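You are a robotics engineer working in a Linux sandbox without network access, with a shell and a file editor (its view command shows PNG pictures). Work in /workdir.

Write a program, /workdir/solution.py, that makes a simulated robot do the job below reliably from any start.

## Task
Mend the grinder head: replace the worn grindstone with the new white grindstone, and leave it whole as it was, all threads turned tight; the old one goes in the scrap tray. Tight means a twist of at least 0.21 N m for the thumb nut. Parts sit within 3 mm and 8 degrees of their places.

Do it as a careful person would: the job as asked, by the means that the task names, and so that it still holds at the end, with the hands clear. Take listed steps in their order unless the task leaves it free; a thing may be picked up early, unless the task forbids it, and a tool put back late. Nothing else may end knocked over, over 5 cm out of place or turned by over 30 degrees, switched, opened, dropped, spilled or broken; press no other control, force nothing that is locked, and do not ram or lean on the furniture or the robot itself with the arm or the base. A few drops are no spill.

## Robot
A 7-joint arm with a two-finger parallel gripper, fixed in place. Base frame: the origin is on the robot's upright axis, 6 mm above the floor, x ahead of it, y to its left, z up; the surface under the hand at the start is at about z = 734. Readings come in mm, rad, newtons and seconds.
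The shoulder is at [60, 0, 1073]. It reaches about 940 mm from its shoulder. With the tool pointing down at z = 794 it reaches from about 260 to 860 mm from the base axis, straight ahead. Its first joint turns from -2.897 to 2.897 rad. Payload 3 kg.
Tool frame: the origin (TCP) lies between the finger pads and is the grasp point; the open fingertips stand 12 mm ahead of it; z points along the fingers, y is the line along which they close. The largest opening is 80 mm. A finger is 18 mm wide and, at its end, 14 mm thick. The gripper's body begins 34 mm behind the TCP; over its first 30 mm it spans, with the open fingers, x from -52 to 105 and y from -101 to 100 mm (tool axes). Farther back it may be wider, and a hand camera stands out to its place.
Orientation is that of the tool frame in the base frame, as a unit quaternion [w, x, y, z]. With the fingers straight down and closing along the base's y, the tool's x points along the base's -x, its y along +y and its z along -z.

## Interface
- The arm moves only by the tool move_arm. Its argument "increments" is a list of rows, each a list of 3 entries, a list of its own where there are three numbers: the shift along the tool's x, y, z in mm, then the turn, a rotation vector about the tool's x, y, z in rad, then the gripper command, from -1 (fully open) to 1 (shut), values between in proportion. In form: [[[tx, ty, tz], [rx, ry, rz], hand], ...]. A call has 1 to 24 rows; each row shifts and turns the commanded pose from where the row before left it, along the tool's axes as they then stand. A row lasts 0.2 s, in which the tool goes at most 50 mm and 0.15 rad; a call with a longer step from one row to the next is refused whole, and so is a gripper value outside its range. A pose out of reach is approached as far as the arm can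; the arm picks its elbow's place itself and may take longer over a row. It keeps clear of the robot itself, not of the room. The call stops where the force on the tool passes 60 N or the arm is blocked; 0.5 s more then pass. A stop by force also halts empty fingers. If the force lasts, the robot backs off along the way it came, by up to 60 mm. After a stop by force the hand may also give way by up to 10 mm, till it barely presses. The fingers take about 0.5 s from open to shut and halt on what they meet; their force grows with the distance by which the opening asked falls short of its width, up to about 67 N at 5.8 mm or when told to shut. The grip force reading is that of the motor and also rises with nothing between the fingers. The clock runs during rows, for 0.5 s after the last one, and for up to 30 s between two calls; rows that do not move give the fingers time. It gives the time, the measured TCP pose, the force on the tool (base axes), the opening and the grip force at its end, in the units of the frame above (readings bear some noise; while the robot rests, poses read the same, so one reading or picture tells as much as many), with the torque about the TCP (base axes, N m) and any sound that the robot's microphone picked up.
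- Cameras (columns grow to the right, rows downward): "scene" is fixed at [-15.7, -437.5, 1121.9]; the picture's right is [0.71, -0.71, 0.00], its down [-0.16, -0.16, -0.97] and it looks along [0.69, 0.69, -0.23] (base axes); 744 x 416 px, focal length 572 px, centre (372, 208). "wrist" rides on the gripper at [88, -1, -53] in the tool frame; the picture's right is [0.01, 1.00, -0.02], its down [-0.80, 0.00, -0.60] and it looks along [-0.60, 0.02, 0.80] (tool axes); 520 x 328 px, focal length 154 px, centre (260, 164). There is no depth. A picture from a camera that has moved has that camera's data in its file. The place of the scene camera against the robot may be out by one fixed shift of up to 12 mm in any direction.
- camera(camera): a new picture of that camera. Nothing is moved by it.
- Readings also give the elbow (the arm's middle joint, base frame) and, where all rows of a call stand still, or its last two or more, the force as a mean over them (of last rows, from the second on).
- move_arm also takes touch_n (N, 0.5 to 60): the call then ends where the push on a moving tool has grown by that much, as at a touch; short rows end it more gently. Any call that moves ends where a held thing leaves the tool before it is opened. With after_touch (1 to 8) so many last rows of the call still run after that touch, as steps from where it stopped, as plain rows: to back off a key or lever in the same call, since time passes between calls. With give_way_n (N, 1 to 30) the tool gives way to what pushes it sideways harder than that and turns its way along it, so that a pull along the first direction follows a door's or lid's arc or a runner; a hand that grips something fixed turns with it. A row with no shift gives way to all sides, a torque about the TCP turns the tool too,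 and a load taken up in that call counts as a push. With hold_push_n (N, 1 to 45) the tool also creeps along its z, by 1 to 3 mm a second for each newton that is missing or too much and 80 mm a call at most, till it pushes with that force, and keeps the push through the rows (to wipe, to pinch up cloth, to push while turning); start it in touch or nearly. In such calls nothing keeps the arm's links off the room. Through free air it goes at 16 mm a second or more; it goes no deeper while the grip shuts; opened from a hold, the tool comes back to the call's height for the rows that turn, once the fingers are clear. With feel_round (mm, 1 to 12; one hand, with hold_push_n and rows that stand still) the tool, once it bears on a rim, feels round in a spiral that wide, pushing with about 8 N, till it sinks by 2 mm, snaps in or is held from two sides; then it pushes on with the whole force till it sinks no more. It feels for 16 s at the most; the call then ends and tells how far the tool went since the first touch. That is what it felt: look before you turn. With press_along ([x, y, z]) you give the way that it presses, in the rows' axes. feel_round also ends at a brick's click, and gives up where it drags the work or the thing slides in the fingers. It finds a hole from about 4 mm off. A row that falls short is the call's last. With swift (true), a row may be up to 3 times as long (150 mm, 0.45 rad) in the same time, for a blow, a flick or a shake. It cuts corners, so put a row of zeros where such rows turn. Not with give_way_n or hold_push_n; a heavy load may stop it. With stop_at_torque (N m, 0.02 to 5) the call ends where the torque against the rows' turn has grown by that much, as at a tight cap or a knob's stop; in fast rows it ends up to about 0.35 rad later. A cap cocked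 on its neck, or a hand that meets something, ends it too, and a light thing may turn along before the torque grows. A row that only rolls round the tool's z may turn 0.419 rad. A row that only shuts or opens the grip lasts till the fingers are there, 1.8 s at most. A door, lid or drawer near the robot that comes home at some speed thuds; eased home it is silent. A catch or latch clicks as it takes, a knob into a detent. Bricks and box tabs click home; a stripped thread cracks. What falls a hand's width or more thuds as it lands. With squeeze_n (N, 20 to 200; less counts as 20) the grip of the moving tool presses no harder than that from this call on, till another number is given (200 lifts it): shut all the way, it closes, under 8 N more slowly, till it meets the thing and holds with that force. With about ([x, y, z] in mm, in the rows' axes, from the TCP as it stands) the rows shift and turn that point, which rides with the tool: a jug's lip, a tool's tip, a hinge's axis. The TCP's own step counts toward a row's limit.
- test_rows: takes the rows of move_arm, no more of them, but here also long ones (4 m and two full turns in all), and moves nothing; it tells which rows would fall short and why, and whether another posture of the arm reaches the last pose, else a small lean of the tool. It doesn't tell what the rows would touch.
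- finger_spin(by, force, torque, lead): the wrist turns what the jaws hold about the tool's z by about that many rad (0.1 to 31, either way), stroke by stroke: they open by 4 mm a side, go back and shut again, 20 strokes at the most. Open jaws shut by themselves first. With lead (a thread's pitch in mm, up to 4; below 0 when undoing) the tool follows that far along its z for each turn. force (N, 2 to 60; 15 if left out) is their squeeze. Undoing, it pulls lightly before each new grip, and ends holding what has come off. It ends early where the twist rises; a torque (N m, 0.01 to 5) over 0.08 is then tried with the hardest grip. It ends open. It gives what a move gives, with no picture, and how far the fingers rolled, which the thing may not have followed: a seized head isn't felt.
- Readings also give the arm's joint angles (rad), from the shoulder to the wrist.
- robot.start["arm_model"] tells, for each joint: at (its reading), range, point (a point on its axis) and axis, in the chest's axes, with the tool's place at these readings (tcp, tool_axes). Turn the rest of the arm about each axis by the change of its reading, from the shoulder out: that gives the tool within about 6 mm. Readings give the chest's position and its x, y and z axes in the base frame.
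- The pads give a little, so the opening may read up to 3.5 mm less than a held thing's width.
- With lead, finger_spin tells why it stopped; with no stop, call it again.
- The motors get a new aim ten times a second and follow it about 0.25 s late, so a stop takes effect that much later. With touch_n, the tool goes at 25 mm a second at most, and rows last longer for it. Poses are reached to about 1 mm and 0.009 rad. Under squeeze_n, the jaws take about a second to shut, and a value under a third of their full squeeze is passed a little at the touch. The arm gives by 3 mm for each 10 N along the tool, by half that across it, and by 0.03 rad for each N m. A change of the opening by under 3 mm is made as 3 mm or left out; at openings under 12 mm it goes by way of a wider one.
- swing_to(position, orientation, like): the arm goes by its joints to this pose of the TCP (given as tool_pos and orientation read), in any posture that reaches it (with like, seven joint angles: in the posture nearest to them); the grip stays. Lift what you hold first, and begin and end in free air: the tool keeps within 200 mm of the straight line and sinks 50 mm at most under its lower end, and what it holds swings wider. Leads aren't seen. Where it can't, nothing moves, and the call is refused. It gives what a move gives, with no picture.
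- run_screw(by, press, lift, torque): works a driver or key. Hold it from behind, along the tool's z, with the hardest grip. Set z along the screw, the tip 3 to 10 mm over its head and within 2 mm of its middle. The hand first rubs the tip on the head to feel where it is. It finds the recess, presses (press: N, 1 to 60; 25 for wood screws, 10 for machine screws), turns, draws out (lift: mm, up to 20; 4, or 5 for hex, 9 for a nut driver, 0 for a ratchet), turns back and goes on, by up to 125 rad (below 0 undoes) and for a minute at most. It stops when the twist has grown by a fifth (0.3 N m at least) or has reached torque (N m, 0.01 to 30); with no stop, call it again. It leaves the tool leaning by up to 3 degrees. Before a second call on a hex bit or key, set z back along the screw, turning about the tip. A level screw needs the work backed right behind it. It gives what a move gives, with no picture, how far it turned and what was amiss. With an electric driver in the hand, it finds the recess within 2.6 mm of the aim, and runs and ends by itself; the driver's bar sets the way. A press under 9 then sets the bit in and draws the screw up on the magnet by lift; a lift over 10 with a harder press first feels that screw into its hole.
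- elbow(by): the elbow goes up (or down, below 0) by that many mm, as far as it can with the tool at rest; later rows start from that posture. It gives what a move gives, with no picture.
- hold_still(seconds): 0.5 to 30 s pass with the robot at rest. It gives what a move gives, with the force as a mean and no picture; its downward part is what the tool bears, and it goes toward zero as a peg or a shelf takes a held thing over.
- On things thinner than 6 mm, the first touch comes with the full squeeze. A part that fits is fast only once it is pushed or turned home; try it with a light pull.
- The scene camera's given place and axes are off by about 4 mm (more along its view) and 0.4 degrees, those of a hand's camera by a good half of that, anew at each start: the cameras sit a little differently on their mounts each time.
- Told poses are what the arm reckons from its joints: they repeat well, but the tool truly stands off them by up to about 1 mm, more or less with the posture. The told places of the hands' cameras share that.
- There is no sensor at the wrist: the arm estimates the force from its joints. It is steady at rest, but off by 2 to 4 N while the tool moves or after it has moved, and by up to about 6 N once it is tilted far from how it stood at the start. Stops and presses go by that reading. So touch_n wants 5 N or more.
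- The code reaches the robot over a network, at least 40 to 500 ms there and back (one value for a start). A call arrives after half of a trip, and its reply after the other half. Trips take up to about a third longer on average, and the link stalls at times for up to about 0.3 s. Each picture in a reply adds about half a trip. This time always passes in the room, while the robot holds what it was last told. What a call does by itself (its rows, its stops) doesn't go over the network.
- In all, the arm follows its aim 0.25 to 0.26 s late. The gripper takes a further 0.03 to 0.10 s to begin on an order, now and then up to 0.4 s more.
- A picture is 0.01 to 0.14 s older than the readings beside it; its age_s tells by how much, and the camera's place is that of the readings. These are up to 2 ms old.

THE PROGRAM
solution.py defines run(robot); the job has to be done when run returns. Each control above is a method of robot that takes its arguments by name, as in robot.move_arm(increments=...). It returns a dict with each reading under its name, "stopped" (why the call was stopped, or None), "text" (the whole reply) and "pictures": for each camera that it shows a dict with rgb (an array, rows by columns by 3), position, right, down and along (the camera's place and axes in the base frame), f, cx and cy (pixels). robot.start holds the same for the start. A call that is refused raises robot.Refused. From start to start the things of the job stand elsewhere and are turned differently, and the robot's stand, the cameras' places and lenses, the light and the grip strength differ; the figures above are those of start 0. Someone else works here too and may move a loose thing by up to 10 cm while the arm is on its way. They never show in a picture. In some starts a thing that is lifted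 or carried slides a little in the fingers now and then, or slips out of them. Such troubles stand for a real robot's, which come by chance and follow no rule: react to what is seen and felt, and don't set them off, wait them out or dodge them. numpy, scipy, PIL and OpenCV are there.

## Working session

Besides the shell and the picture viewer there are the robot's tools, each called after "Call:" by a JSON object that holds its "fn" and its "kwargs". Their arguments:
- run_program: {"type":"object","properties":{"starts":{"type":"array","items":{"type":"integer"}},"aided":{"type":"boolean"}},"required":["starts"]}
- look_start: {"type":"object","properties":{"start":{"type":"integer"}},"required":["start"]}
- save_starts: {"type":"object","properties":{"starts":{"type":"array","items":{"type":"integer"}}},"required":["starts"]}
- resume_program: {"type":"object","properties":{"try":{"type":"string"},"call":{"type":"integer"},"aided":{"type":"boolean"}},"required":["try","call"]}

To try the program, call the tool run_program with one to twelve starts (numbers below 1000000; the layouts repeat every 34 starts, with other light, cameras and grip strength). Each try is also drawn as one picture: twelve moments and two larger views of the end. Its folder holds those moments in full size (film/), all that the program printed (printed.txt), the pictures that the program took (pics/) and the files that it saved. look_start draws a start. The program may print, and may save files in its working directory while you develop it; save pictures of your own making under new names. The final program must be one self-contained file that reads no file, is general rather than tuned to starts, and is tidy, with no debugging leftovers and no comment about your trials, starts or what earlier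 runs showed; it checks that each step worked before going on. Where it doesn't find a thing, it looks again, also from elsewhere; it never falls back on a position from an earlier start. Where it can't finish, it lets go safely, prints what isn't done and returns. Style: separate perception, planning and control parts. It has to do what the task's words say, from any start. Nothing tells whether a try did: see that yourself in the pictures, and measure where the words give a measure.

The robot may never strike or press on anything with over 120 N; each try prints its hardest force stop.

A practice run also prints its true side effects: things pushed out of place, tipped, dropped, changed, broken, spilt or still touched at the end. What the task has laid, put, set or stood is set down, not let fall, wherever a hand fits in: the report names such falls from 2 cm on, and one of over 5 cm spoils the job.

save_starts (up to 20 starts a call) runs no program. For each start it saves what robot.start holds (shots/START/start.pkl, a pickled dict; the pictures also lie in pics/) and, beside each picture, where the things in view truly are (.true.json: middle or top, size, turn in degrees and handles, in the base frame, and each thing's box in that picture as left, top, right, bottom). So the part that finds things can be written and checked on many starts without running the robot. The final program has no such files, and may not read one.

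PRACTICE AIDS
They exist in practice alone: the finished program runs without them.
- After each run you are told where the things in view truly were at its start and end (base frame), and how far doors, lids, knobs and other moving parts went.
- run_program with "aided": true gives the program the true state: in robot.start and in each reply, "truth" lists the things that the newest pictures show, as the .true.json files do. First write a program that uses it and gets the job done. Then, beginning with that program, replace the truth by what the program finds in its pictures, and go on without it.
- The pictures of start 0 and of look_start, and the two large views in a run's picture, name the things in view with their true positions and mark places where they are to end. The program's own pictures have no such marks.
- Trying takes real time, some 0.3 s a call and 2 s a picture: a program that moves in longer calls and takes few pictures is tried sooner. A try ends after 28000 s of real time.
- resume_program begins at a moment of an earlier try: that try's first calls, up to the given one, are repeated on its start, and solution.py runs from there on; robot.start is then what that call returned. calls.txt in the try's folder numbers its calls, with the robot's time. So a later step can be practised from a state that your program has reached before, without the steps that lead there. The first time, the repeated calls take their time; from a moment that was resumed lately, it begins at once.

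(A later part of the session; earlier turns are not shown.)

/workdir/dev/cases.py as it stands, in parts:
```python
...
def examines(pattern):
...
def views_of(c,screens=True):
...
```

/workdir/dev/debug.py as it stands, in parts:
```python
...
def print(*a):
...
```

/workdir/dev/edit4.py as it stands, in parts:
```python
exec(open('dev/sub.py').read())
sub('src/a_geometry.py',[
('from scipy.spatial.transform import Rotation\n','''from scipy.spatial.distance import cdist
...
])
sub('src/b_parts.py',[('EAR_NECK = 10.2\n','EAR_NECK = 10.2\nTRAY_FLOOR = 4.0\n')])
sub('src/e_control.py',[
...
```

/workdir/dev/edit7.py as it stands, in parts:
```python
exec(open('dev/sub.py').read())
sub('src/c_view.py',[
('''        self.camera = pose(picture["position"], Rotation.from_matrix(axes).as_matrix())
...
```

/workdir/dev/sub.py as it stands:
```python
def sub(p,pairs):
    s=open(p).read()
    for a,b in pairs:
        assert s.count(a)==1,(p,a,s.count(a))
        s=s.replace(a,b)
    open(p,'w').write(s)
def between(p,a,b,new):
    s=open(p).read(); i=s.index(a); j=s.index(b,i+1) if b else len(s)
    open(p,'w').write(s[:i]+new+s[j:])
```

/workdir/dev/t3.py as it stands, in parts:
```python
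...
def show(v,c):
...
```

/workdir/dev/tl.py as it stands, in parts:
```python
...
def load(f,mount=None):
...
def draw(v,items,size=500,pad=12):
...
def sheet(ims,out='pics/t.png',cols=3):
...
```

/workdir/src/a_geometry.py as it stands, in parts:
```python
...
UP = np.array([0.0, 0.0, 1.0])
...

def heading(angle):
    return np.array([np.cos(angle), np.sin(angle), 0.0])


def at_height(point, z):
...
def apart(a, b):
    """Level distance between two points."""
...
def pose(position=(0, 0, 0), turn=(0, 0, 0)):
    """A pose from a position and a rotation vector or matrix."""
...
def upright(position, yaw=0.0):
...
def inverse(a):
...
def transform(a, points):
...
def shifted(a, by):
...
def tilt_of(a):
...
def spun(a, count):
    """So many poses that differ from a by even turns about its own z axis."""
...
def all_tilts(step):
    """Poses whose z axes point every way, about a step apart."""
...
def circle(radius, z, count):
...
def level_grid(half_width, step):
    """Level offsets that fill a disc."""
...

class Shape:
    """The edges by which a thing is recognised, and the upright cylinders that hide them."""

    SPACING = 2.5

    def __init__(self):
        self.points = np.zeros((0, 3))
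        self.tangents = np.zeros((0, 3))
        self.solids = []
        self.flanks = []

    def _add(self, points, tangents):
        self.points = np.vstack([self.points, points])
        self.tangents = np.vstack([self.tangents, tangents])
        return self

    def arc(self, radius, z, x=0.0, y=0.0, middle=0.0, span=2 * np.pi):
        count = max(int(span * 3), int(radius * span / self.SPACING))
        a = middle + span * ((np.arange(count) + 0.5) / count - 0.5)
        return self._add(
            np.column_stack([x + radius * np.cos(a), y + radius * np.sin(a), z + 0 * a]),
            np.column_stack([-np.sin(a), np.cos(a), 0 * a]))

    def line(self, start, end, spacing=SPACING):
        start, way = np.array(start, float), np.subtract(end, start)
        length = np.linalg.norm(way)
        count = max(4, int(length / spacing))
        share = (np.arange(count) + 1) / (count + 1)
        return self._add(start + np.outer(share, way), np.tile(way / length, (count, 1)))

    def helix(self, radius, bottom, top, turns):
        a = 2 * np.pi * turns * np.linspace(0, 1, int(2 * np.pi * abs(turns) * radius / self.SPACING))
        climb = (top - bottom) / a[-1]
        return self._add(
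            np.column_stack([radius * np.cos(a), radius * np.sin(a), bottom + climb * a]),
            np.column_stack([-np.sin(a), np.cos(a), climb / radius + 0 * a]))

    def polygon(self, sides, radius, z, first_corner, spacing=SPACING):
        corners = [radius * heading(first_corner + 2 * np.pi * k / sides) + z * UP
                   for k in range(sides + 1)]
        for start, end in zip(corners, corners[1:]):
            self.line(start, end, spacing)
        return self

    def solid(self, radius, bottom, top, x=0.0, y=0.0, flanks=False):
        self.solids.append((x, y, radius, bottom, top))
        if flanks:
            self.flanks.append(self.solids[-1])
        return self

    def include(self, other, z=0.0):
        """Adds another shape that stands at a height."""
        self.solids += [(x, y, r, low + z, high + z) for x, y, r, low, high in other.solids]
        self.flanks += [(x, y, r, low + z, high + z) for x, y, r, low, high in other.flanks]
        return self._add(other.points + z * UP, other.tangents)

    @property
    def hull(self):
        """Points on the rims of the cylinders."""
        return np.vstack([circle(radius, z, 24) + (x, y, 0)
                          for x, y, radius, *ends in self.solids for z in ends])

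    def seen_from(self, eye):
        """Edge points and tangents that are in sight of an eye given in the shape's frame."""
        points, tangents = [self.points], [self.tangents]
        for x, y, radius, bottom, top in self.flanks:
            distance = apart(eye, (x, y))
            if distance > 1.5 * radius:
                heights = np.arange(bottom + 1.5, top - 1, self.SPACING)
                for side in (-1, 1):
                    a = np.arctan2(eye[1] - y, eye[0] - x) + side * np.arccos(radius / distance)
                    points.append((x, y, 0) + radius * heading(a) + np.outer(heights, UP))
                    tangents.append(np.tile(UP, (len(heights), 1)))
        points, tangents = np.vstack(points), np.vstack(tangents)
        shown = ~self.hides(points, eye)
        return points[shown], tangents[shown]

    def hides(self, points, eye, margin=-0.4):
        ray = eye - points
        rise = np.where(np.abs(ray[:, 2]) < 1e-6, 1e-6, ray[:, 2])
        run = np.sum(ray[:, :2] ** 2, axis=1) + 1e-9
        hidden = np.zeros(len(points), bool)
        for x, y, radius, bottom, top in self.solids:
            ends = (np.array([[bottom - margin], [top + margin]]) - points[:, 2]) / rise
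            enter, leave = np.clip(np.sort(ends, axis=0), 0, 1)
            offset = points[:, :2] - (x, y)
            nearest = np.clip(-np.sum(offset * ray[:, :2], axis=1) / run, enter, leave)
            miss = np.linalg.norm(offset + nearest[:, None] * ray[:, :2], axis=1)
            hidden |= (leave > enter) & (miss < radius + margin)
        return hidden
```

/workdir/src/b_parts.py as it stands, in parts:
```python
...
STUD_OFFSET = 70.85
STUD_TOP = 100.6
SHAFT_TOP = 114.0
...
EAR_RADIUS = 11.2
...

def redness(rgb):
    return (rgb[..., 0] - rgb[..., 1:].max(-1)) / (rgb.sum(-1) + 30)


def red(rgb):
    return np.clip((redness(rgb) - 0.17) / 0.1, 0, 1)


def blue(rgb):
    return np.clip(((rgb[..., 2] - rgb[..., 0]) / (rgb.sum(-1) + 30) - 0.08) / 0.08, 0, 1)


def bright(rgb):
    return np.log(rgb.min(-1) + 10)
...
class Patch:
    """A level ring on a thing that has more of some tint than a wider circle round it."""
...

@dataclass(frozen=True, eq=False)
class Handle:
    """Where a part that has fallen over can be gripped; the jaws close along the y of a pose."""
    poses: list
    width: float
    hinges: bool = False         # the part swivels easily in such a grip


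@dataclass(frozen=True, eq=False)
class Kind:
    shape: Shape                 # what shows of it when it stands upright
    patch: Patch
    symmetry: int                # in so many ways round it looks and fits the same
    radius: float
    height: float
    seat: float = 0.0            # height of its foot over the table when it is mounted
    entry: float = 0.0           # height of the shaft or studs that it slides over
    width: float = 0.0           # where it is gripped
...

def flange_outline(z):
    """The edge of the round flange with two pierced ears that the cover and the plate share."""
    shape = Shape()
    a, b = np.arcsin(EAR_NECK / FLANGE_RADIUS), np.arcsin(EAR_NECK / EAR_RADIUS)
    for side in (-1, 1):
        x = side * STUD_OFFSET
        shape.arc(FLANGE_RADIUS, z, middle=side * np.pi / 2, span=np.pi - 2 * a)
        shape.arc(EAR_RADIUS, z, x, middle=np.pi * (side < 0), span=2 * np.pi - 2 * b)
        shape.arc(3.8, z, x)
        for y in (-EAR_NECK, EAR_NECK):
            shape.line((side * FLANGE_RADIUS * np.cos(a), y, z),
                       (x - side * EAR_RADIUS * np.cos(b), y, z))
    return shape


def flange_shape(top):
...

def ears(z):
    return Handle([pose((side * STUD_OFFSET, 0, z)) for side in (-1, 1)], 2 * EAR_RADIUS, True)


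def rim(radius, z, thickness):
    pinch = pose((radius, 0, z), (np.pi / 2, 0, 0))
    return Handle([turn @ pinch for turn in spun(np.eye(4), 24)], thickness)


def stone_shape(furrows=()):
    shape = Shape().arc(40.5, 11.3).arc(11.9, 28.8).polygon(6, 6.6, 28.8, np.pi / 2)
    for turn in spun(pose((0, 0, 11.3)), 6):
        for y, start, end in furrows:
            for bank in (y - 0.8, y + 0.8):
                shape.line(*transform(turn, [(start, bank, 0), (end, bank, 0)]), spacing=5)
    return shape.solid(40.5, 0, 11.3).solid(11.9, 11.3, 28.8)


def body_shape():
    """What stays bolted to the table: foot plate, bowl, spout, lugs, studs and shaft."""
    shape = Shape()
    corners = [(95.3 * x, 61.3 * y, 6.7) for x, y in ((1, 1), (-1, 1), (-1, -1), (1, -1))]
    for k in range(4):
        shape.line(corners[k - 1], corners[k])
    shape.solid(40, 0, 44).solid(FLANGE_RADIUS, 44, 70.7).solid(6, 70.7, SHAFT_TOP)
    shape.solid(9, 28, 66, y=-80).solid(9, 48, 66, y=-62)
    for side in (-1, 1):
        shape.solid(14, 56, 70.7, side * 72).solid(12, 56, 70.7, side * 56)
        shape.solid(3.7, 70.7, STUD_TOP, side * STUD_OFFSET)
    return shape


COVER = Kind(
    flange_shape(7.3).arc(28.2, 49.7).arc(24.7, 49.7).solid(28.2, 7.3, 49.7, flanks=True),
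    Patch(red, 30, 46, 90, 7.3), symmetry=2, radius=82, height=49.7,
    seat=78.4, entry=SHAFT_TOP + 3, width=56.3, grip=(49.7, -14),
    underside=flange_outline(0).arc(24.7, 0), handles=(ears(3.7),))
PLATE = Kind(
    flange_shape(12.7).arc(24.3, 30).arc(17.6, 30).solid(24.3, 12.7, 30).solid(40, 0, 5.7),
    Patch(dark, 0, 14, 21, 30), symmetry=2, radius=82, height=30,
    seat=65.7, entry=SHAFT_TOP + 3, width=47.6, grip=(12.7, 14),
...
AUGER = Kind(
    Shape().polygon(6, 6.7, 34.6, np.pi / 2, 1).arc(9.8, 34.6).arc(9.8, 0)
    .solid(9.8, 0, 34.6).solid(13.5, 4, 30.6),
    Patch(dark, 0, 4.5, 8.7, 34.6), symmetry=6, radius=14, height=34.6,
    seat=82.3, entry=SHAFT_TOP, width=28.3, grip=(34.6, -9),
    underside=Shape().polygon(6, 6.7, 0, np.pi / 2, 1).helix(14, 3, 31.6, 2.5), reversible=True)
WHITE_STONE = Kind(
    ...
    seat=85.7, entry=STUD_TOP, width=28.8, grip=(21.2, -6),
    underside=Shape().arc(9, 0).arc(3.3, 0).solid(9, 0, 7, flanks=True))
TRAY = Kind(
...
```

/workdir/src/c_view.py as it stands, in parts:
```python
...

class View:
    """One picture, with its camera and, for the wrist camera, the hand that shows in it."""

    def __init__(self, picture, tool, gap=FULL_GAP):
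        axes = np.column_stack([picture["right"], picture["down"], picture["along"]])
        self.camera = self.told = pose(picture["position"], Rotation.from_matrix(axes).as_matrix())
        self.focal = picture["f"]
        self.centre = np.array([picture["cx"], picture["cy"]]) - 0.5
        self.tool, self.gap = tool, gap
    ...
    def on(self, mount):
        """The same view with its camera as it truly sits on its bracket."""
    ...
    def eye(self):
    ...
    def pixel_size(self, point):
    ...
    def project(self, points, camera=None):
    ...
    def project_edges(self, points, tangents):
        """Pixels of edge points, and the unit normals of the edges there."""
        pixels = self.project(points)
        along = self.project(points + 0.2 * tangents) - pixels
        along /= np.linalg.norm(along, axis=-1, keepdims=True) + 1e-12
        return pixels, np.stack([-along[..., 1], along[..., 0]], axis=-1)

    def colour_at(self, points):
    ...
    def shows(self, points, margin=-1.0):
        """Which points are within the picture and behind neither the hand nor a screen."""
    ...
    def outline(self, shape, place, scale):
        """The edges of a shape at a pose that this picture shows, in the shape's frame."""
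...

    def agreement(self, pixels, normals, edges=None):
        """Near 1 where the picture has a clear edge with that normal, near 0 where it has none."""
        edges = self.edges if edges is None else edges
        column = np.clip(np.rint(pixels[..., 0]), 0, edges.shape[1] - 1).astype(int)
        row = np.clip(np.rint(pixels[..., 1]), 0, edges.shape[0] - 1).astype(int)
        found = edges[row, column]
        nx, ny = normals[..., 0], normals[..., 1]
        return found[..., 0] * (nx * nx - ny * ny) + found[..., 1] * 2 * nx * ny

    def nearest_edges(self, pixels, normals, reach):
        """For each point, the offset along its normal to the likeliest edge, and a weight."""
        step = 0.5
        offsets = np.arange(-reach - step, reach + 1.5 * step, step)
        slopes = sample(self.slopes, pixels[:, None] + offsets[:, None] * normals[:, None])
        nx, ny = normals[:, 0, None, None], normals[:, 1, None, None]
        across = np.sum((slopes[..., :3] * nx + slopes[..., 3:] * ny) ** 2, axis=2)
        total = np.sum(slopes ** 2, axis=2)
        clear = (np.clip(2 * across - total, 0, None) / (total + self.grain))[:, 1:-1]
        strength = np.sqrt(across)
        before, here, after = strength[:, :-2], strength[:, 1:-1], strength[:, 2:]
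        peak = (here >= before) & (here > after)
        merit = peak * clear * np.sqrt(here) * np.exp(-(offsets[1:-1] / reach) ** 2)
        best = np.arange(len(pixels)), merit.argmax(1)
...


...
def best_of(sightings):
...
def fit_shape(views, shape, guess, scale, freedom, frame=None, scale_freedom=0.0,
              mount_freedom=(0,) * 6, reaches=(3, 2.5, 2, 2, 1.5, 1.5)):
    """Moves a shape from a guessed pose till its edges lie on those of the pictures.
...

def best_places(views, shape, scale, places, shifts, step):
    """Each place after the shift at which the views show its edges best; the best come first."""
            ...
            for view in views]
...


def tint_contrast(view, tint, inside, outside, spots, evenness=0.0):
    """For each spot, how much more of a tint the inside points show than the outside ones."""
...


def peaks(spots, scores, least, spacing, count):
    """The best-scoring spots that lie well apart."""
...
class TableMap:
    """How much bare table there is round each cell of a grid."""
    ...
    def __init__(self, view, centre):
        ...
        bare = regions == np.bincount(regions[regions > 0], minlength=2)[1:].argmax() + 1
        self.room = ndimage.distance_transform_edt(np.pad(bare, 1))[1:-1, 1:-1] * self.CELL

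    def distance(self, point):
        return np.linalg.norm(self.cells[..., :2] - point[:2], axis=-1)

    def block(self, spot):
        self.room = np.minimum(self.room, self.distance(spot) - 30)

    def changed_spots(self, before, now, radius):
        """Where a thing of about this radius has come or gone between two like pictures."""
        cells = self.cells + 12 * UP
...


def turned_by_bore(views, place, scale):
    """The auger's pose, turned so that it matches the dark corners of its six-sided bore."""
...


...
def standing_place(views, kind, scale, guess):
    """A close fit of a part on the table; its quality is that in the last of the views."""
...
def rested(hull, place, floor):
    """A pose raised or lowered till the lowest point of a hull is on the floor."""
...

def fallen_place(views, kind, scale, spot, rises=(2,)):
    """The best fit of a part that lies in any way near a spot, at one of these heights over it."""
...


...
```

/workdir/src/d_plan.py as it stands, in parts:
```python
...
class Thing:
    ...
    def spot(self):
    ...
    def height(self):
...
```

View /workdir/pics/t.png

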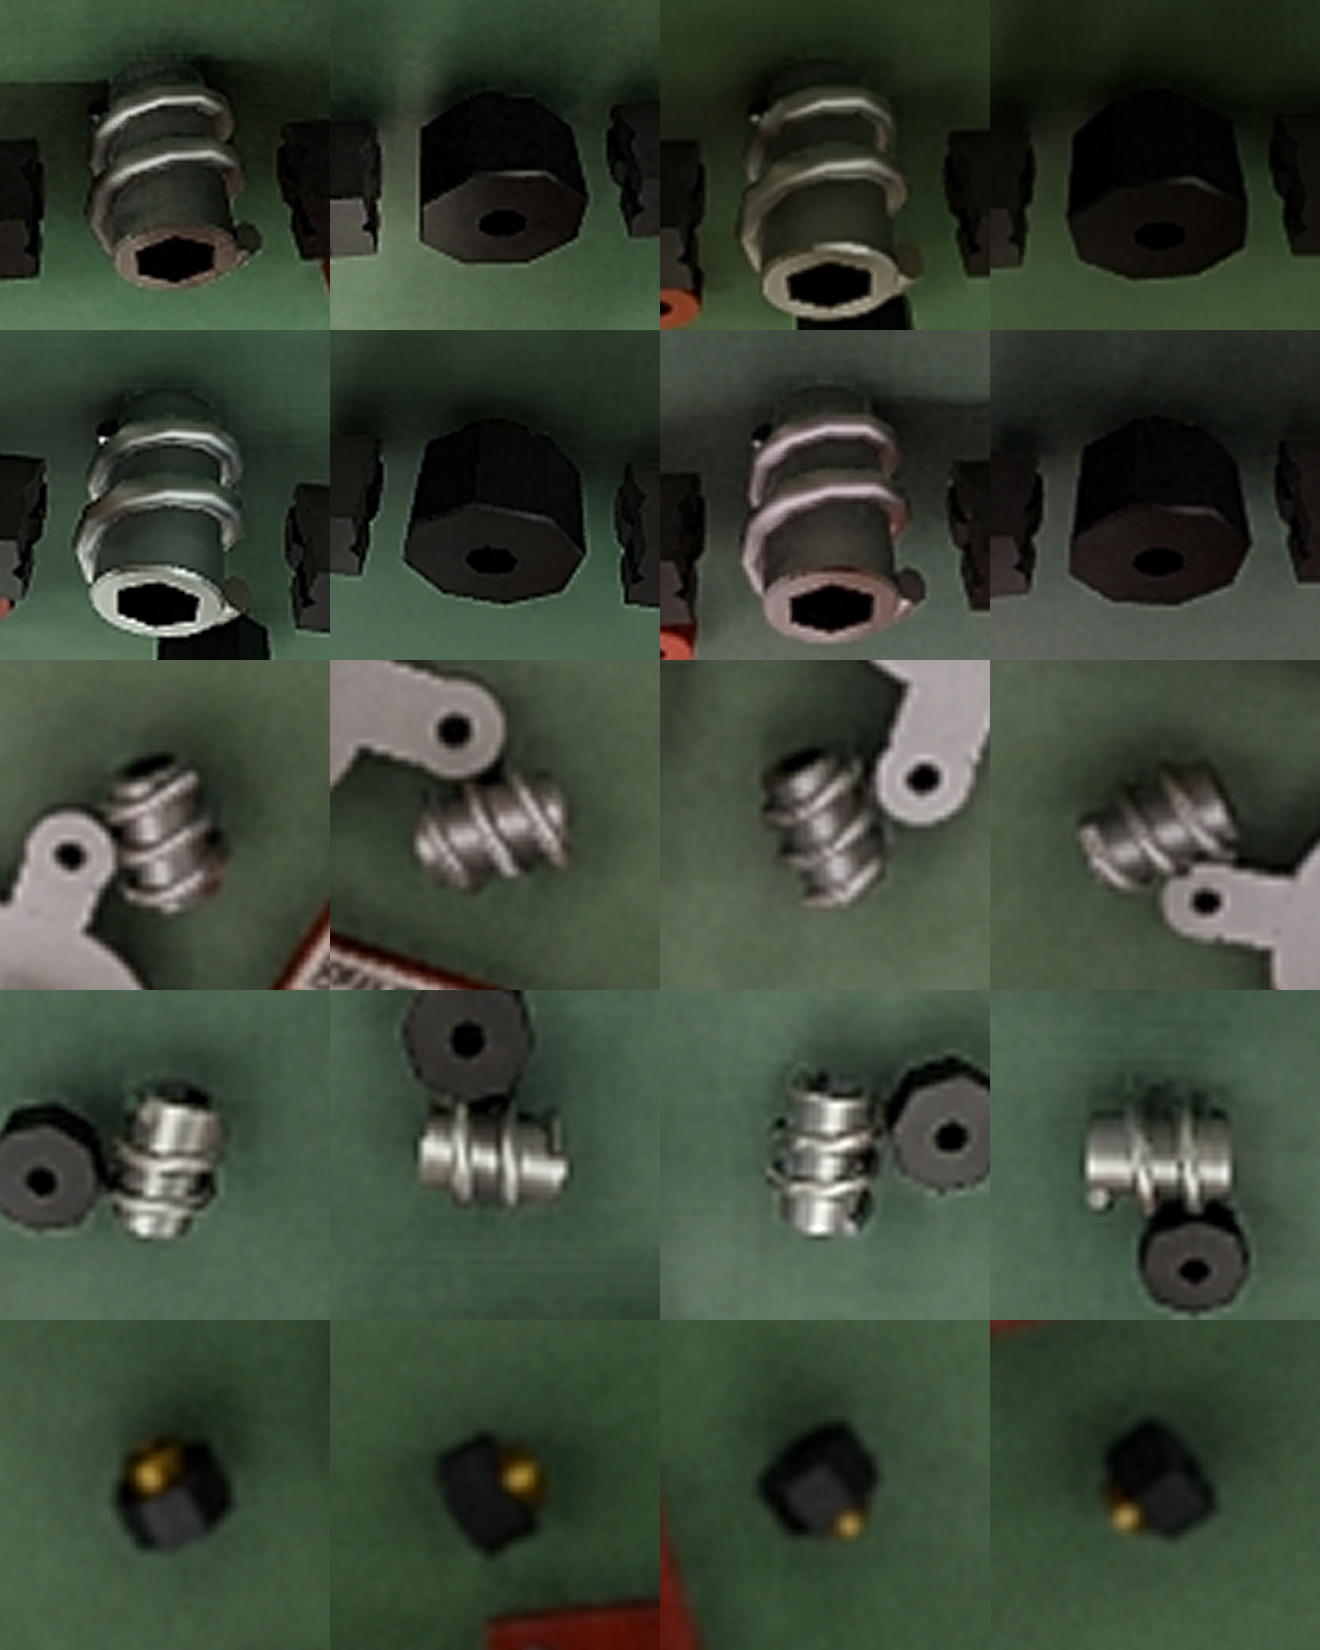

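```bash
cd /workdir && cp -r src src_v2 && cat > /tmp/e.py <<'EOF'
exec(open('/workdir/dev/sub.py').read())
between('src/a_geometry.py','class Shape:','    def hides','''class Shape:
    """The edges by which a thing is recognised, and the upright cylinders that hide them.

    An edge with a girth is the middle line of something round, of which the two flanks show.
    """

    SPACING = 2.5

    def __init__(self):
        self.points = np.zeros((0, 3))
        self.tangents = np.zeros((0, 3))
        self.girths = np.zeros(0)
        self.solids = []

    def _add(self, points, tangents, girth=0.0):
        self.points = np.vstack([self.points, points])
        self.tangents = np.vstack([self.tangents, unit(tangents)])
        self.girths = np.append(self.girths, girth * np.ones(len(points)))
        return self

    def arc(self, radius, z, x=0.0, middle=0.0, span=2 * np.pi):
        count = max(int(span * 3), int(radius * span / self.SPACING))
        a = middle + span * ((np.arange(count) + 0.5) / count - 0.5)
        return self._add(
            np.column_stack([x + radius * np.cos(a), radius * np.sin(a), z + 0 * a]),
            np.column_stack([-np.sin(a), np.cos(a), 0 * a]))

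    def line(self, start, end, spacing=SPACING, girth=0.0):
        start, way = np.array(start, float), np.subtract(end, start)
        count = max(4, int(np.linalg.norm(way) / spacing))
        share = (np.arange(count) + 1) / (count + 1)
        return self._add(start + np.outer(share, way), np.tile(way, (count, 1)), girth)

    def helix(self, radius, bottom, top, turns, girth):
        span = 2 * np.pi * turns
        a = np.linspace(0, span, int(abs(span) * radius / self.SPACING))
        climb = (top - bottom) / span
        return self._add(
            np.column_stack([radius * np.cos(a), radius * np.sin(a), bottom + climb * a]),
            np.column_stack([-np.sin(a), np.cos(a), climb / radius + 0 * a]), girth)

    def polygon(self, sides, radius, z, first_corner, spacing=SPACING):
        corners = [radius * heading(first_corner + 2 * np.pi * k / sides) + z * UP
                   for k in range(sides + 1)]
        for start, end in zip(corners, corners[1:]):
            self.line(start, end, spacing)
        return self

    def solid(self, radius, bottom, top, x=0.0, y=0.0):
        self.solids.append((x, y, radius, bottom, top))
        return self

    def flanks(self, radius, bottom, top):
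        return self.line(bottom * UP, top * UP, girth=radius)

    def include(self, other, z=0.0):
        """Adds another shape that stands at a height."""
        self.solids += [(x, y, r, low + z, high + z) for x, y, r, low, high in other.solids]
        return self._add(other.points + z * UP, other.tangents, other.girths)

    @property
    def hull(self):
        """Points on the rims of the cylinders."""
        return np.vstack([circle(radius, z, 24) + (x, y, 0)
                          for x, y, radius, *ends in self.solids for z in ends])

    def seen_from(self, eye):
        """Edge points and tangents that are in sight of an eye given in the shape's frame."""
        aside = np.cross(self.tangents, eye - self.points)
        nearness = self.girths / (np.linalg.norm(aside, axis=1) + 1e-9)
        sharp, rounded = nearness == 0, (nearness > 0) & (nearness < 2 / 3)
        along, aside = self.tangents[rounded], unit(aside[rounded]) * self.girths[rounded, None]
        middles = self.points[rounded] + np.cross(aside, along) * nearness[rounded, None]
        aside *= np.sqrt(1 - nearness[rounded, None] ** 2)
        points = np.vstack([self.points[sharp], middles - aside, middles + aside])
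        shown = ~self.hides(points, eye)
        return points[shown], np.vstack([self.tangents[sharp], along, along])[shown]

''')
sub('src/a_geometry.py',[('''def heading(angle):''','''def unit(vectors):
    return vectors / (np.linalg.norm(vectors, axis=-1, keepdims=True) + 1e-12)


def heading(angle):''')])
sub('src/b_parts.py',[(".solid(28.2, 7.3, 49.7, flanks=True),",".solid(28.2, 7.3, 49.7)\n    .flanks(28.2, 7.3, 49.7),"),
(".helix(14, 3, 31.6, 2.5)",".helix(12, 3, 31.6, 2.5, 2)"),(".solid(9, 0, 7, flanks=True))",".flanks(9, 0, 7))")])
EOF
python3 /tmp/e.py; cat > dev/t17.py <<'EOF'
exec(open('/workdir/dev/cases.py').read())
S=[]
for run in sorted(glob.glob('runs/023*')):
  for f in sorted(glob.glob(f'{run}/v*.pkl')):
    d=pickle.load(open(f,'rb'))
    if d['stack'][-1:]==['pick_from_table'] and 40<d['gap']<50:
        t=min(d['things'],key=lambda t:apart(t['place'][:3,3],d['tool'][:3,3]))
        if t['name']=='auger':
            v=load(f); S.append((v,standing_place([v],AUGER,t['scale'],t['place']).place,t['scale']))
def shp(R,b,t,n,g): return Shape().solid(9.8,0,34.6).helix(R,b,t,n,g)
def score(p,ph=None):
    out=[];phs=[]
    for k,(v,pl,s) in enumerate(S):
        sh=shp(*p); best=[]
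        for a in (np.arange(0,6.28,np.pi/12) if ph is None else ph[k]+np.arange(-.3,.31,.1)):
            P=pl@upright((0,0,0),a); pts,tg=v.outline(sh,P,s); px,n=v.project_edges(transform(P,pts*s),tg@P[:3,:3].T); o,c=v.nearest_edges(px,n,1.5); best.append(((c*np.exp(-o**2)).mean(),a))
        out.append(max(best)[0]); phs.append(max(best)[1])
    return np.mean(out),phs
for n in (2.5,-2.5): print(n,score((12,3,31.6,n,2))[0])
p=list(max([(12,3,31.6,n,2) for n in (2.5,-2.5)],key=lambda p:score(p)[0])); q,ph=score(p)
for it in range(8):
    for k in (0,1,2,4):
        for dd in (-.4,.4,-.15,.15):
            r=list(p); r[k]+=dd; q2,ph2=score(r,ph)
            if q2>q: p,q,ph=r,q2,ph2
print(np.round(p,2),q,np.degrees(ph))
sheet([draw(v,[(shp(*p),pl@upright((0,0,0),a),s)],400) for (v,pl,s),a in zip(S,ph)][:4],cols=4)
EOF
python3 dev/t17.py
```

```text
2.5 0.3894579446001613
-2.5 0.28162970881995464
[12.45  3.65 32.15  2.5   0.9 ] 0.5220026775412712 [327.3  -34.38 -34.38 -28.65 316.35 -34.38 -28.65]
```

View /workdir/pics/t.png

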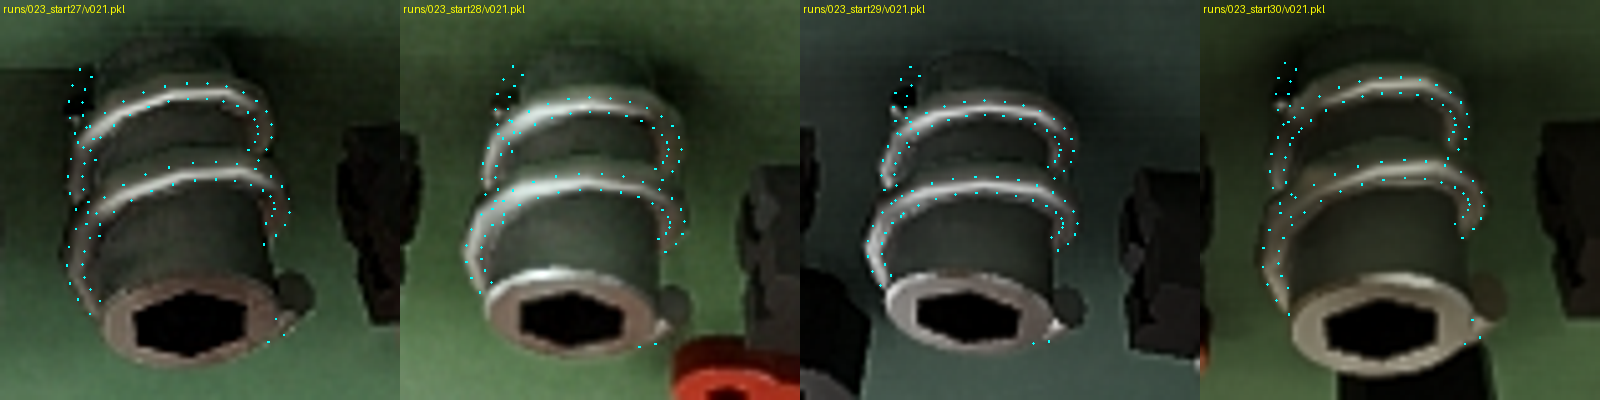

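```bash
cd /workdir && cat > dev/t18.py <<'EOF'
exec(open('/workdir/dev/cases.py').read())
def gr(rgb): return np.log((rgb[...,1]+10)/(rgb[...,0]+10))
ims=[]
for run,k in (('022_start21',73),('022_start23',51),('022_start24',87),('022_start25',60),('023_start33',20),('023_start30',20)):
    o=load(f'runs/{run}/v001.pkl'); v=load(f'runs/{run}/v{k:03d}.pkl'); H=v.d['things'][-1]['place']
    cells=transform(H,level_grid(200,5)+(0,-100,0)); t=np.median(gr(o.colour_at(cells)))
    m=np.clip((t-gr(v.colour)-0.08)/0.08,0,1)*(1-red(v.colour)); print(run,t)
    ims+=[Image.fromarray(v.rgb).resize((416,262)),Image.fromarray((m*255).astype(np.uint8)).convert('RGB').resize((416,262))]
sheet(ims,cols=4)
EOF
python3 dev/t18.py
```

```text
022_start21 0.14591758
022_start23 0.1327723
022_start24 0.21069002
022_start25 0.27893147
023_start33 0.05947753
023_start30 0.24681732
```

View /workdir/pics/t.png

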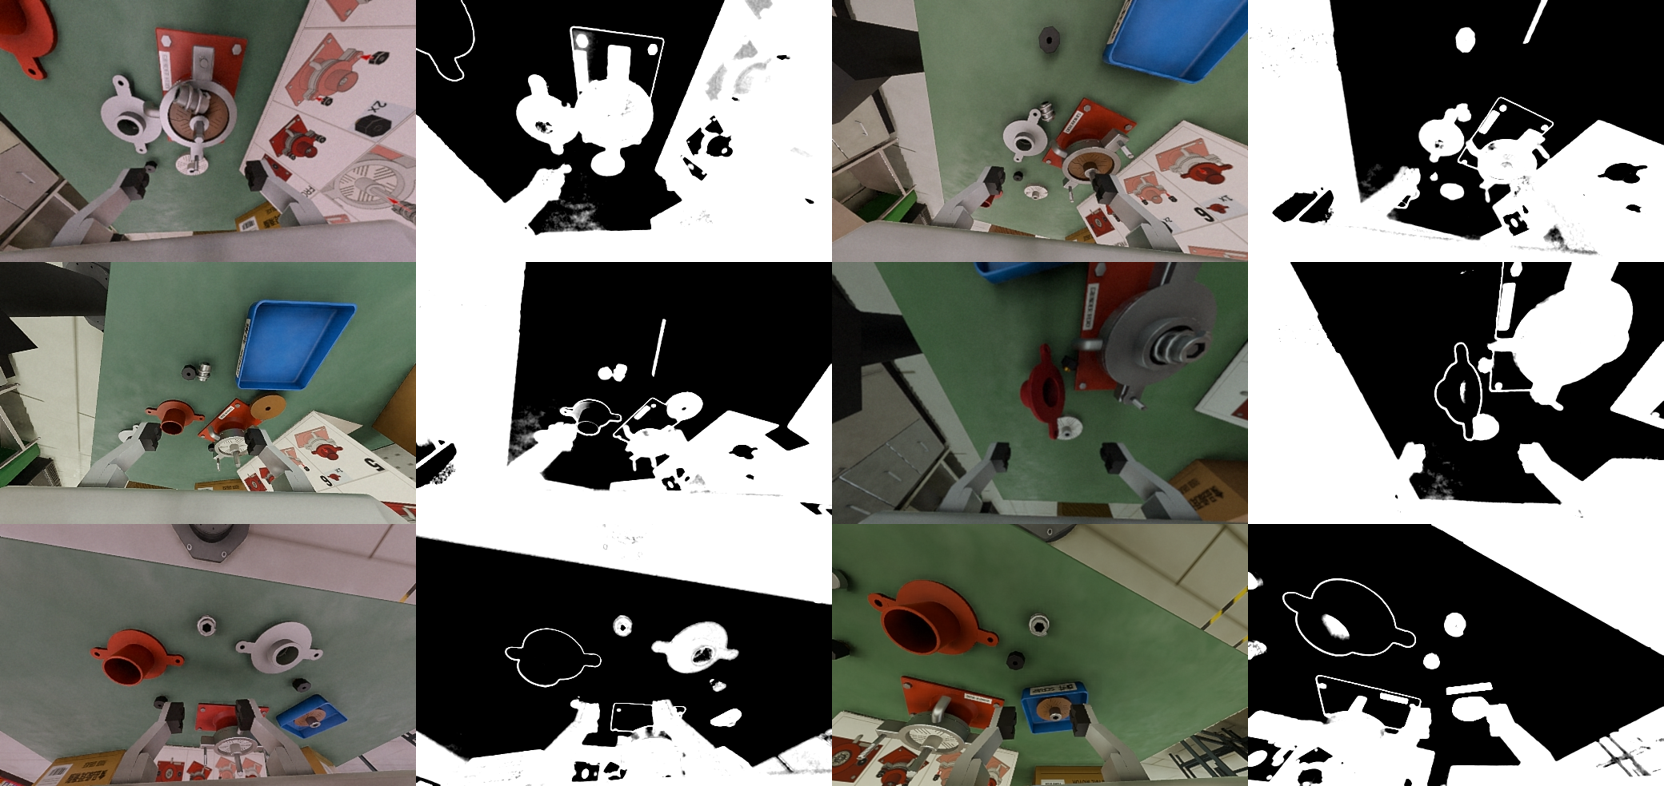

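```bash
cd /workdir && cat > /tmp/e.py <<'EOF'
exec(open('/workdir/dev/sub.py').read())
sub('src/a_geometry.py',[('''    def seen_from(self, eye):''','''    @property
    def core(self):
        """Points well within the cylinders."""
        return np.vstack([circle(0.7 * radius, bottom + share * (top - bottom), 5) + (x, y, 0)
                          for x, y, radius, bottom, top in self.solids for share in (0.15, 0.85)])

    def seen_from(self, eye):''')])
between('src/b_parts.py','def redness','def blue','''def red(rgb):
    return np.clip(((rgb[..., 0] - rgb[..., 1:].max(-1)) / (rgb.sum(-1) + 30) - 0.17) / 0.1, 0, 1)


def greenness(rgb):
    return np.log((rgb[..., 1] + 6) / (rgb[..., 0] + 6))


''')
between('src/b_parts.py','@dataclass(frozen=True, eq=False)\nclass Kind','def flange_outline','''@dataclass(frozen=True, eq=False)
class Kind:
    shape: Shape                 # what shows of it when it stands upright
    radius: float
    height: float
    symmetry: int = 1            # in so many ways round it looks and fits the same
    patch: Patch = None
    seat: float = 0.0            # height of its foot over the table when it is mounted
    entry: float = 0.0           # height of the shaft or studs that it slides over
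    width: float = 0.0           # where it is gripped
    grip: tuple = (0.0, 0.0)     # TCP over its foot: a height that scales, and a fixed offset
    fallen: Shape = None         # what shows of it when it may lie in any way
    handles: tuple = ()
    reversible: bool = False     # it is the same from either end


''')
between('src/b_parts.py','def ears(z)','def stone_shape','''def cover_shape():
    shape = flange_shape(7.3).arc(28.2, 49.7).arc(24.7, 49.7)
    return shape.flanks(28.2, 7.3, 49.7).solid(28.2, 7.3, 49.7)


def plate_shape():
    return flange_shape(12.7).arc(24.3, 30).arc(17.6, 30).solid(24.3, 12.7, 30).solid(40, 0, 5.7)


def auger_core():
    shape = Shape().polygon(6, 6.7, 34.6, np.pi / 2, 1)
    return shape.arc(9.8, 34.6).arc(9.8, 0).solid(9.8, 0, 34.6)


def nut_shape():
    shape = Shape().polygon(8, 14.5, 21.2, 0).polygon(8, 14.5, 7, 0).arc(3.3, 21.2)
    return shape.solid(13.8, 7, 21.2).solid(8, 0, 7)


''')
between('src/b_parts.py','COVER = Kind(',None,'''def ears(z):
    return Handle([pose((side * STUD_OFFSET, 0, z)) for side in (-1, 1)], 2 * EAR_RADIUS, True)


def chords(offset):
    """Across the rim of a stone, so far off its middle that the jaws get round it."""
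    return Handle([turn @ pose((offset, 0, 5.6)) for turn in spun(np.eye(4), 12)], 70, True)


def ends(height):
    return Handle([pose(height / 2 * UP, (np.pi / 2, 0, 0))], height)


COVER = Kind(
    cover_shape(), radius=82, height=49.7, symmetry=2, patch=Patch(red, 30, 46, 90, 7.3),
    seat=78.4, entry=SHAFT_TOP + 3, width=56.3, grip=(49.7, -14),
    fallen=cover_shape().include(flange_outline(0)).arc(24.7, 0), handles=(ears(3.7),))
PLATE = Kind(
    plate_shape(), radius=82, height=30, symmetry=2, patch=Patch(dark, 0, 14, 21, 30),
    seat=65.7, entry=SHAFT_TOP + 3, width=47.6, grip=(12.7, 14),
    fallen=plate_shape().include(flange_outline(5.7)).arc(40, 0).arc(17.6, 0),
    handles=(ears(9.2),))
AUGER = Kind(
    auger_core().solid(13.5, 4, 30.6), radius=14, height=34.6, symmetry=6,
    patch=Patch(dark, 0, 4.5, 8.7, 34.6),
    seat=82.3, entry=SHAFT_TOP, width=28.3, grip=(34.6, -9),
    fallen=auger_core().polygon(6, 6.7, 0, np.pi / 2, 1).helix(12.3, 3, 31.6, 2.5, 1.5),
    handles=(ends(34.6),), reversible=True)
WHITE_STONE = Kind(
    stone_shape([(0, 14, 38.6), (5.8, 15.7, 38.2), (11.6, 19, 36.5), (17.4, 22.7, 33.9)]),
    radius=40.5, height=28.8, symmetry=6, patch=Patch(bright, 20, 36, 56, 11.3),
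    seat=53.7, entry=SHAFT_TOP, width=24.1, grip=(60.3, -32),
    fallen=stone_shape().arc(40.5, 0).polygon(6, 6.6, 0, np.pi / 2, 1),
    handles=(chords(30), chords(34), chords(38)))
DISTANT_STONE = replace(WHITE_STONE, shape=stone_shape())
WORN_STONE = replace(DISTANT_STONE, patch=Patch(dark, 0, 4.5, 9.3, 28.8))
NUT = Kind(
    nut_shape(), radius=15, height=21.2, symmetry=8, patch=Patch(dark, 0, 12, 32, 14),
    seat=85.7, entry=STUD_TOP, width=28.8, grip=(21.2, -6),
    fallen=nut_shape().arc(8, 0).arc(3.3, 0).flanks(8, 0, 7).flanks(14, 7, 21.2),
    handles=(ends(21.2),))
TRAY = Kind(
    Shape().polygon(4, 90, 30, np.pi / 4).polygon(4, 86, 1, np.pi / 4),
    radius=92, height=32, symmetry=4, patch=Patch(blue, 20, 52, 105, 18))

BODY = body_shape()
HEAD = Kind(
    body_shape().include(COVER.shape, z=COVER.seat)
    .solid(15, 86, 110, STUD_OFFSET).solid(15, 86, 110, -STUD_OFFSET),
    radius=100, height=COVER.seat + COVER.height)


''')
between('src/c_view.py','def best_places','def tint_contrast','''def best_places(views, shape, scale, places, shifts, step, tint=None):
    """Each place after the shift at which the views show it best, by its edges and any tint.

    The best come first.
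    """
    blurs = [max(0.7, 0.5 * step / view.pixel_size(places[0][:3, 3])) for view in views]
    maps = [cv2.GaussianBlur(view.edges, (0, 0), blur) for view, blur in zip(views, blurs)]
    tinted = [tint(view.colour) for view in views if tint]
    ranking = []
    for place in places:
        scores, count = np.zeros(len(shifts)), 8
        for view, edges in zip(views, maps):
            points, tangents = view.outline(shape, place, scale)
            points = transform(place, points * scale)
            _, normals = view.project_edges(points, tangents @ place[:3, :3].T)
            scores += agreement(edges, view.project(points + shifts[:, None]), normals).sum(1)
            count += len(points)
        scores /= count
        for view, image in zip(views, tinted):
            core = transform(place, shape.core * scale) + shifts[:, None]
            scores += 0.5 * nearest_values(image, view.project(core)).mean(1) / len(views)
        ranking.append((-scores.max(), shifted(place, shifts[scores.argmax()])))
    return [place for _, place in sorted(ranking, key=lambda entry: entry[0])]


''')
between('src/c_view.py','    def agreement','    def nearest_edges','')
sub('src/c_view.py',[('''class View:''','''def nearest_values(image, pixels):
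    column = np.clip(np.rint(pixels[..., 0]), 0, image.shape[1] - 1).astype(int)
    row = np.clip(np.rint(pixels[..., 1]), 0, image.shape[0] - 1).astype(int)
    return image[row, column]


def agreement(edges, pixels, normals):
    """Near 1 where a picture has a clear edge with that normal, near 0 where it has none."""
    found, nx, ny = nearest_values(edges, pixels), normals[..., 0], normals[..., 1]
    return found[..., 0] * (nx * nx - ny * ny) + found[..., 1] * 2 * nx * ny


class View:'''),
('''        along = self.project(points + 0.2 * tangents) - pixels
        along /= np.linalg.norm(along, axis=-1, keepdims=True) + 1e-12
''','''        along = unit(self.project(points + 0.2 * tangents) - pixels)
'''),
('''[1:-1, 1:-1] * self.CELL
''','''[1:-1, 1:-1] * self.CELL
        self.greenness = np.median(greenness(view.colour_at(self.cells[bare])))

    def pale(self, rgb):
        """Near 1 for the colours of metal, stone and black plastic, near 0 for what they lie on."""
        return np.clip((self.greenness - greenness(rgb) - 0.08) / 0.08, 0, 1) * (1 - red(rgb))

    def tint_of(self, kind):
        return red if kind is COVER else self.pale
''')])
between('src/c_view.py','    def changed_spots','def turned_by_bore','''    def changed_spots(self, before, now, kind):
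        """Where a part of this kind may have come to lie between two like pictures."""
        cells = self.cells + 12 * UP
        shown = before.shows(cells) & now.shows(cells, margin=3)
        change = np.log(now.colour_at(cells) + 10) - np.log(before.colour_at(cells) + 10)
        change -= np.median(change[shown], axis=0)
        shade = change.mean(-1)
        hue = np.linalg.norm(change - shade[..., None], axis=-1)
        changed = shown & ((hue > 0.1) | (np.abs(shade) > 0.45))
        share = cv2.GaussianBlur(changed * self.tint_of(kind)(now.colour_at(cells)), (0, 0),
                                 0.6 * min(kind.radius, 50) / self.CELL)
        return peaks(self.cells.reshape(-1, 3), share.ravel(), 0.3, max(kind.radius, 40), 12)


''')
between('src/c_view.py','def fallen_place',None,'''def fallen_place(views, kind, scale, tint, spot, radius, rises):
    """The best fit of a part that lies in any way round a spot, at one of these heights over it."""
    shape, hull, middle = kind.fallen, kind.shape.hull * scale, pose(kind.height * scale / 2 * UP)
    step = min(5.0, kind.radius / 6)
    places = [rested(hull, pose(spot) @ tilt @ inverse(middle), spot[2])
              for tilt in all_tilts(0.24)]
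    shifts = np.vstack([level_grid(radius, step) + rise * UP for rise in rises])
    nudges = np.vstack([level_grid(7, step / 2) + rise * UP for rise in (-3, 0, 3)])
    fits = []
    for rough in best_places(views, shape, scale, places, shifts, step, tint)[:10]:
        turns = spun(rough, int(4 * kind.radius / step) | 1)
        guess = best_places(views, shape, scale, turns, nudges, step / 2, tint)[0]
        fit = fit_shape(views, shape, guess, scale, (3, 3, 3, 0.15, 0.15, 0.15), guess @ middle,
                        reaches=(3, 3, 2, 2, 2, 1.5, 1.5))
        core = transform(fit.place, shape.core * scale)
        tinted = np.concatenate([tint(view.colour_at(core[view.shows(core)])) for view in views])
        fit.quality *= min(1.0, 1.25 * tinted.sum() / max(len(tinted), len(core)))
        fits.append(fit)
    return best_of(fits)


''')
EOF
python3 /tmp/e.py; cat > dev/t19.py <<'EOF'
exec(open('/workdir/dev/cases.py').read())
def table_of(c,vs):
    H=c['H']; return TableMap(load(c['run']+'/v001.pkl',vs[0].d['mount']),transform(H,(0,-100,0)))
if __name__=='__main__':
  ims=[]
  want=eval(sys.argv[2])
  for c in examines(sys.argv[1]):
    if (int(c['run'].split('start')[1]),c['ks'][0]) in want:
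        vs=views_of(c); k=c['kind']; tint=table_of(c,vs).tint_of(k); t0=time.time(); z=c['H'][2,3]
        if c['spot'][2]<z+30: f=fallen_place(vs,k,c['scale'],tint,c['spot'],min(60,2*k.radius),(1,6))
        else: f=fallen_place(vs,k,c['scale'],tint,at_height(c['spot'],z+65*c['scale']),50,(1,5))
        print(c['run'][-7:],c['name'],c['ks'][0],'old',c['q'],'new',round(f.quality,2),transform(f.place,k.height/2*UP*f.scale),round(np.degrees(tilt_of(f.place))),c['true'],round(time.time()-t0))
        ims+=[draw(v,[(k.fallen,f.place,f.scale)],260,6) for v in vs[:2]]
  sheet(ims,cols=6)
EOF
python3 dev/t19.py 'runs/022*' '[(23,51),(23,148),(24,87),(24,109),(25,13),(25,30),(25,60),(25,73),(25,90),(21,73),(25,129),(24,59)]'
```

```text
start21 auger 73 old 0.25 new 0.25 [583.38 535.86 819.85] 153 ([554.0, 554.0, 816.0], 74) 37
start23 auger 51 old 0.24 new 0.21 [371.77 533.37 763.27] 118 ([369.0, 550.0, 759.0], 90) 16
start23 auger 148 old 0.31 new 0.2 [371.33 523.08 763.17] 28 ([369.0, 550.0, 759.0], 90) 15
start24 worn grindstone 59 old 0.71 new 0.71 [328.26 740.9  752.99] 179 ([328.0, 741.0, 753.0], 180) 14
start24 auger 87 old 0.27 new 0.29 [227.53 578.28 753.97] 122 ([227.0, 604.0, 752.0], 90) 15
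start24 auger 109 old 0.3 new 0.33 [226.95 573.04 751.25] 175 ([227.0, 604.0, 752.0], 90) 15
start25 left thumb nut 13 old 0.36 new 0.38 [561.18 361.33 753.62] 3 ([559.0, 362.0, 757.0], 90) 11
start25 right thumb nut 30 old 0.35 new 0.37 [561.34 362.21 753.38] 9 ([559.0, 362.0, 757.0], 90) 10
start25 cover 60 old 0.31 new 0.29 [536.39 349.9  781.49] 112 ([538.0, 351.0, 779.0], 119) 34
start25 cover 73 old 0.37 new 0.36 [537.4  350.38 779.93] 117 ([538.0, 351.0, 779.0], 119) 34
start25 cover 90 old 0.31 new 0.32 [536.78 350.49 781.95] 112 ([538.0, 351.0, 779.0], 119) 35
start25 auger 129 old 0.26 new 0.42 [551.61 488.92 826.05] 21 ([553.0, 488.0, 825.0], 19) 33
```

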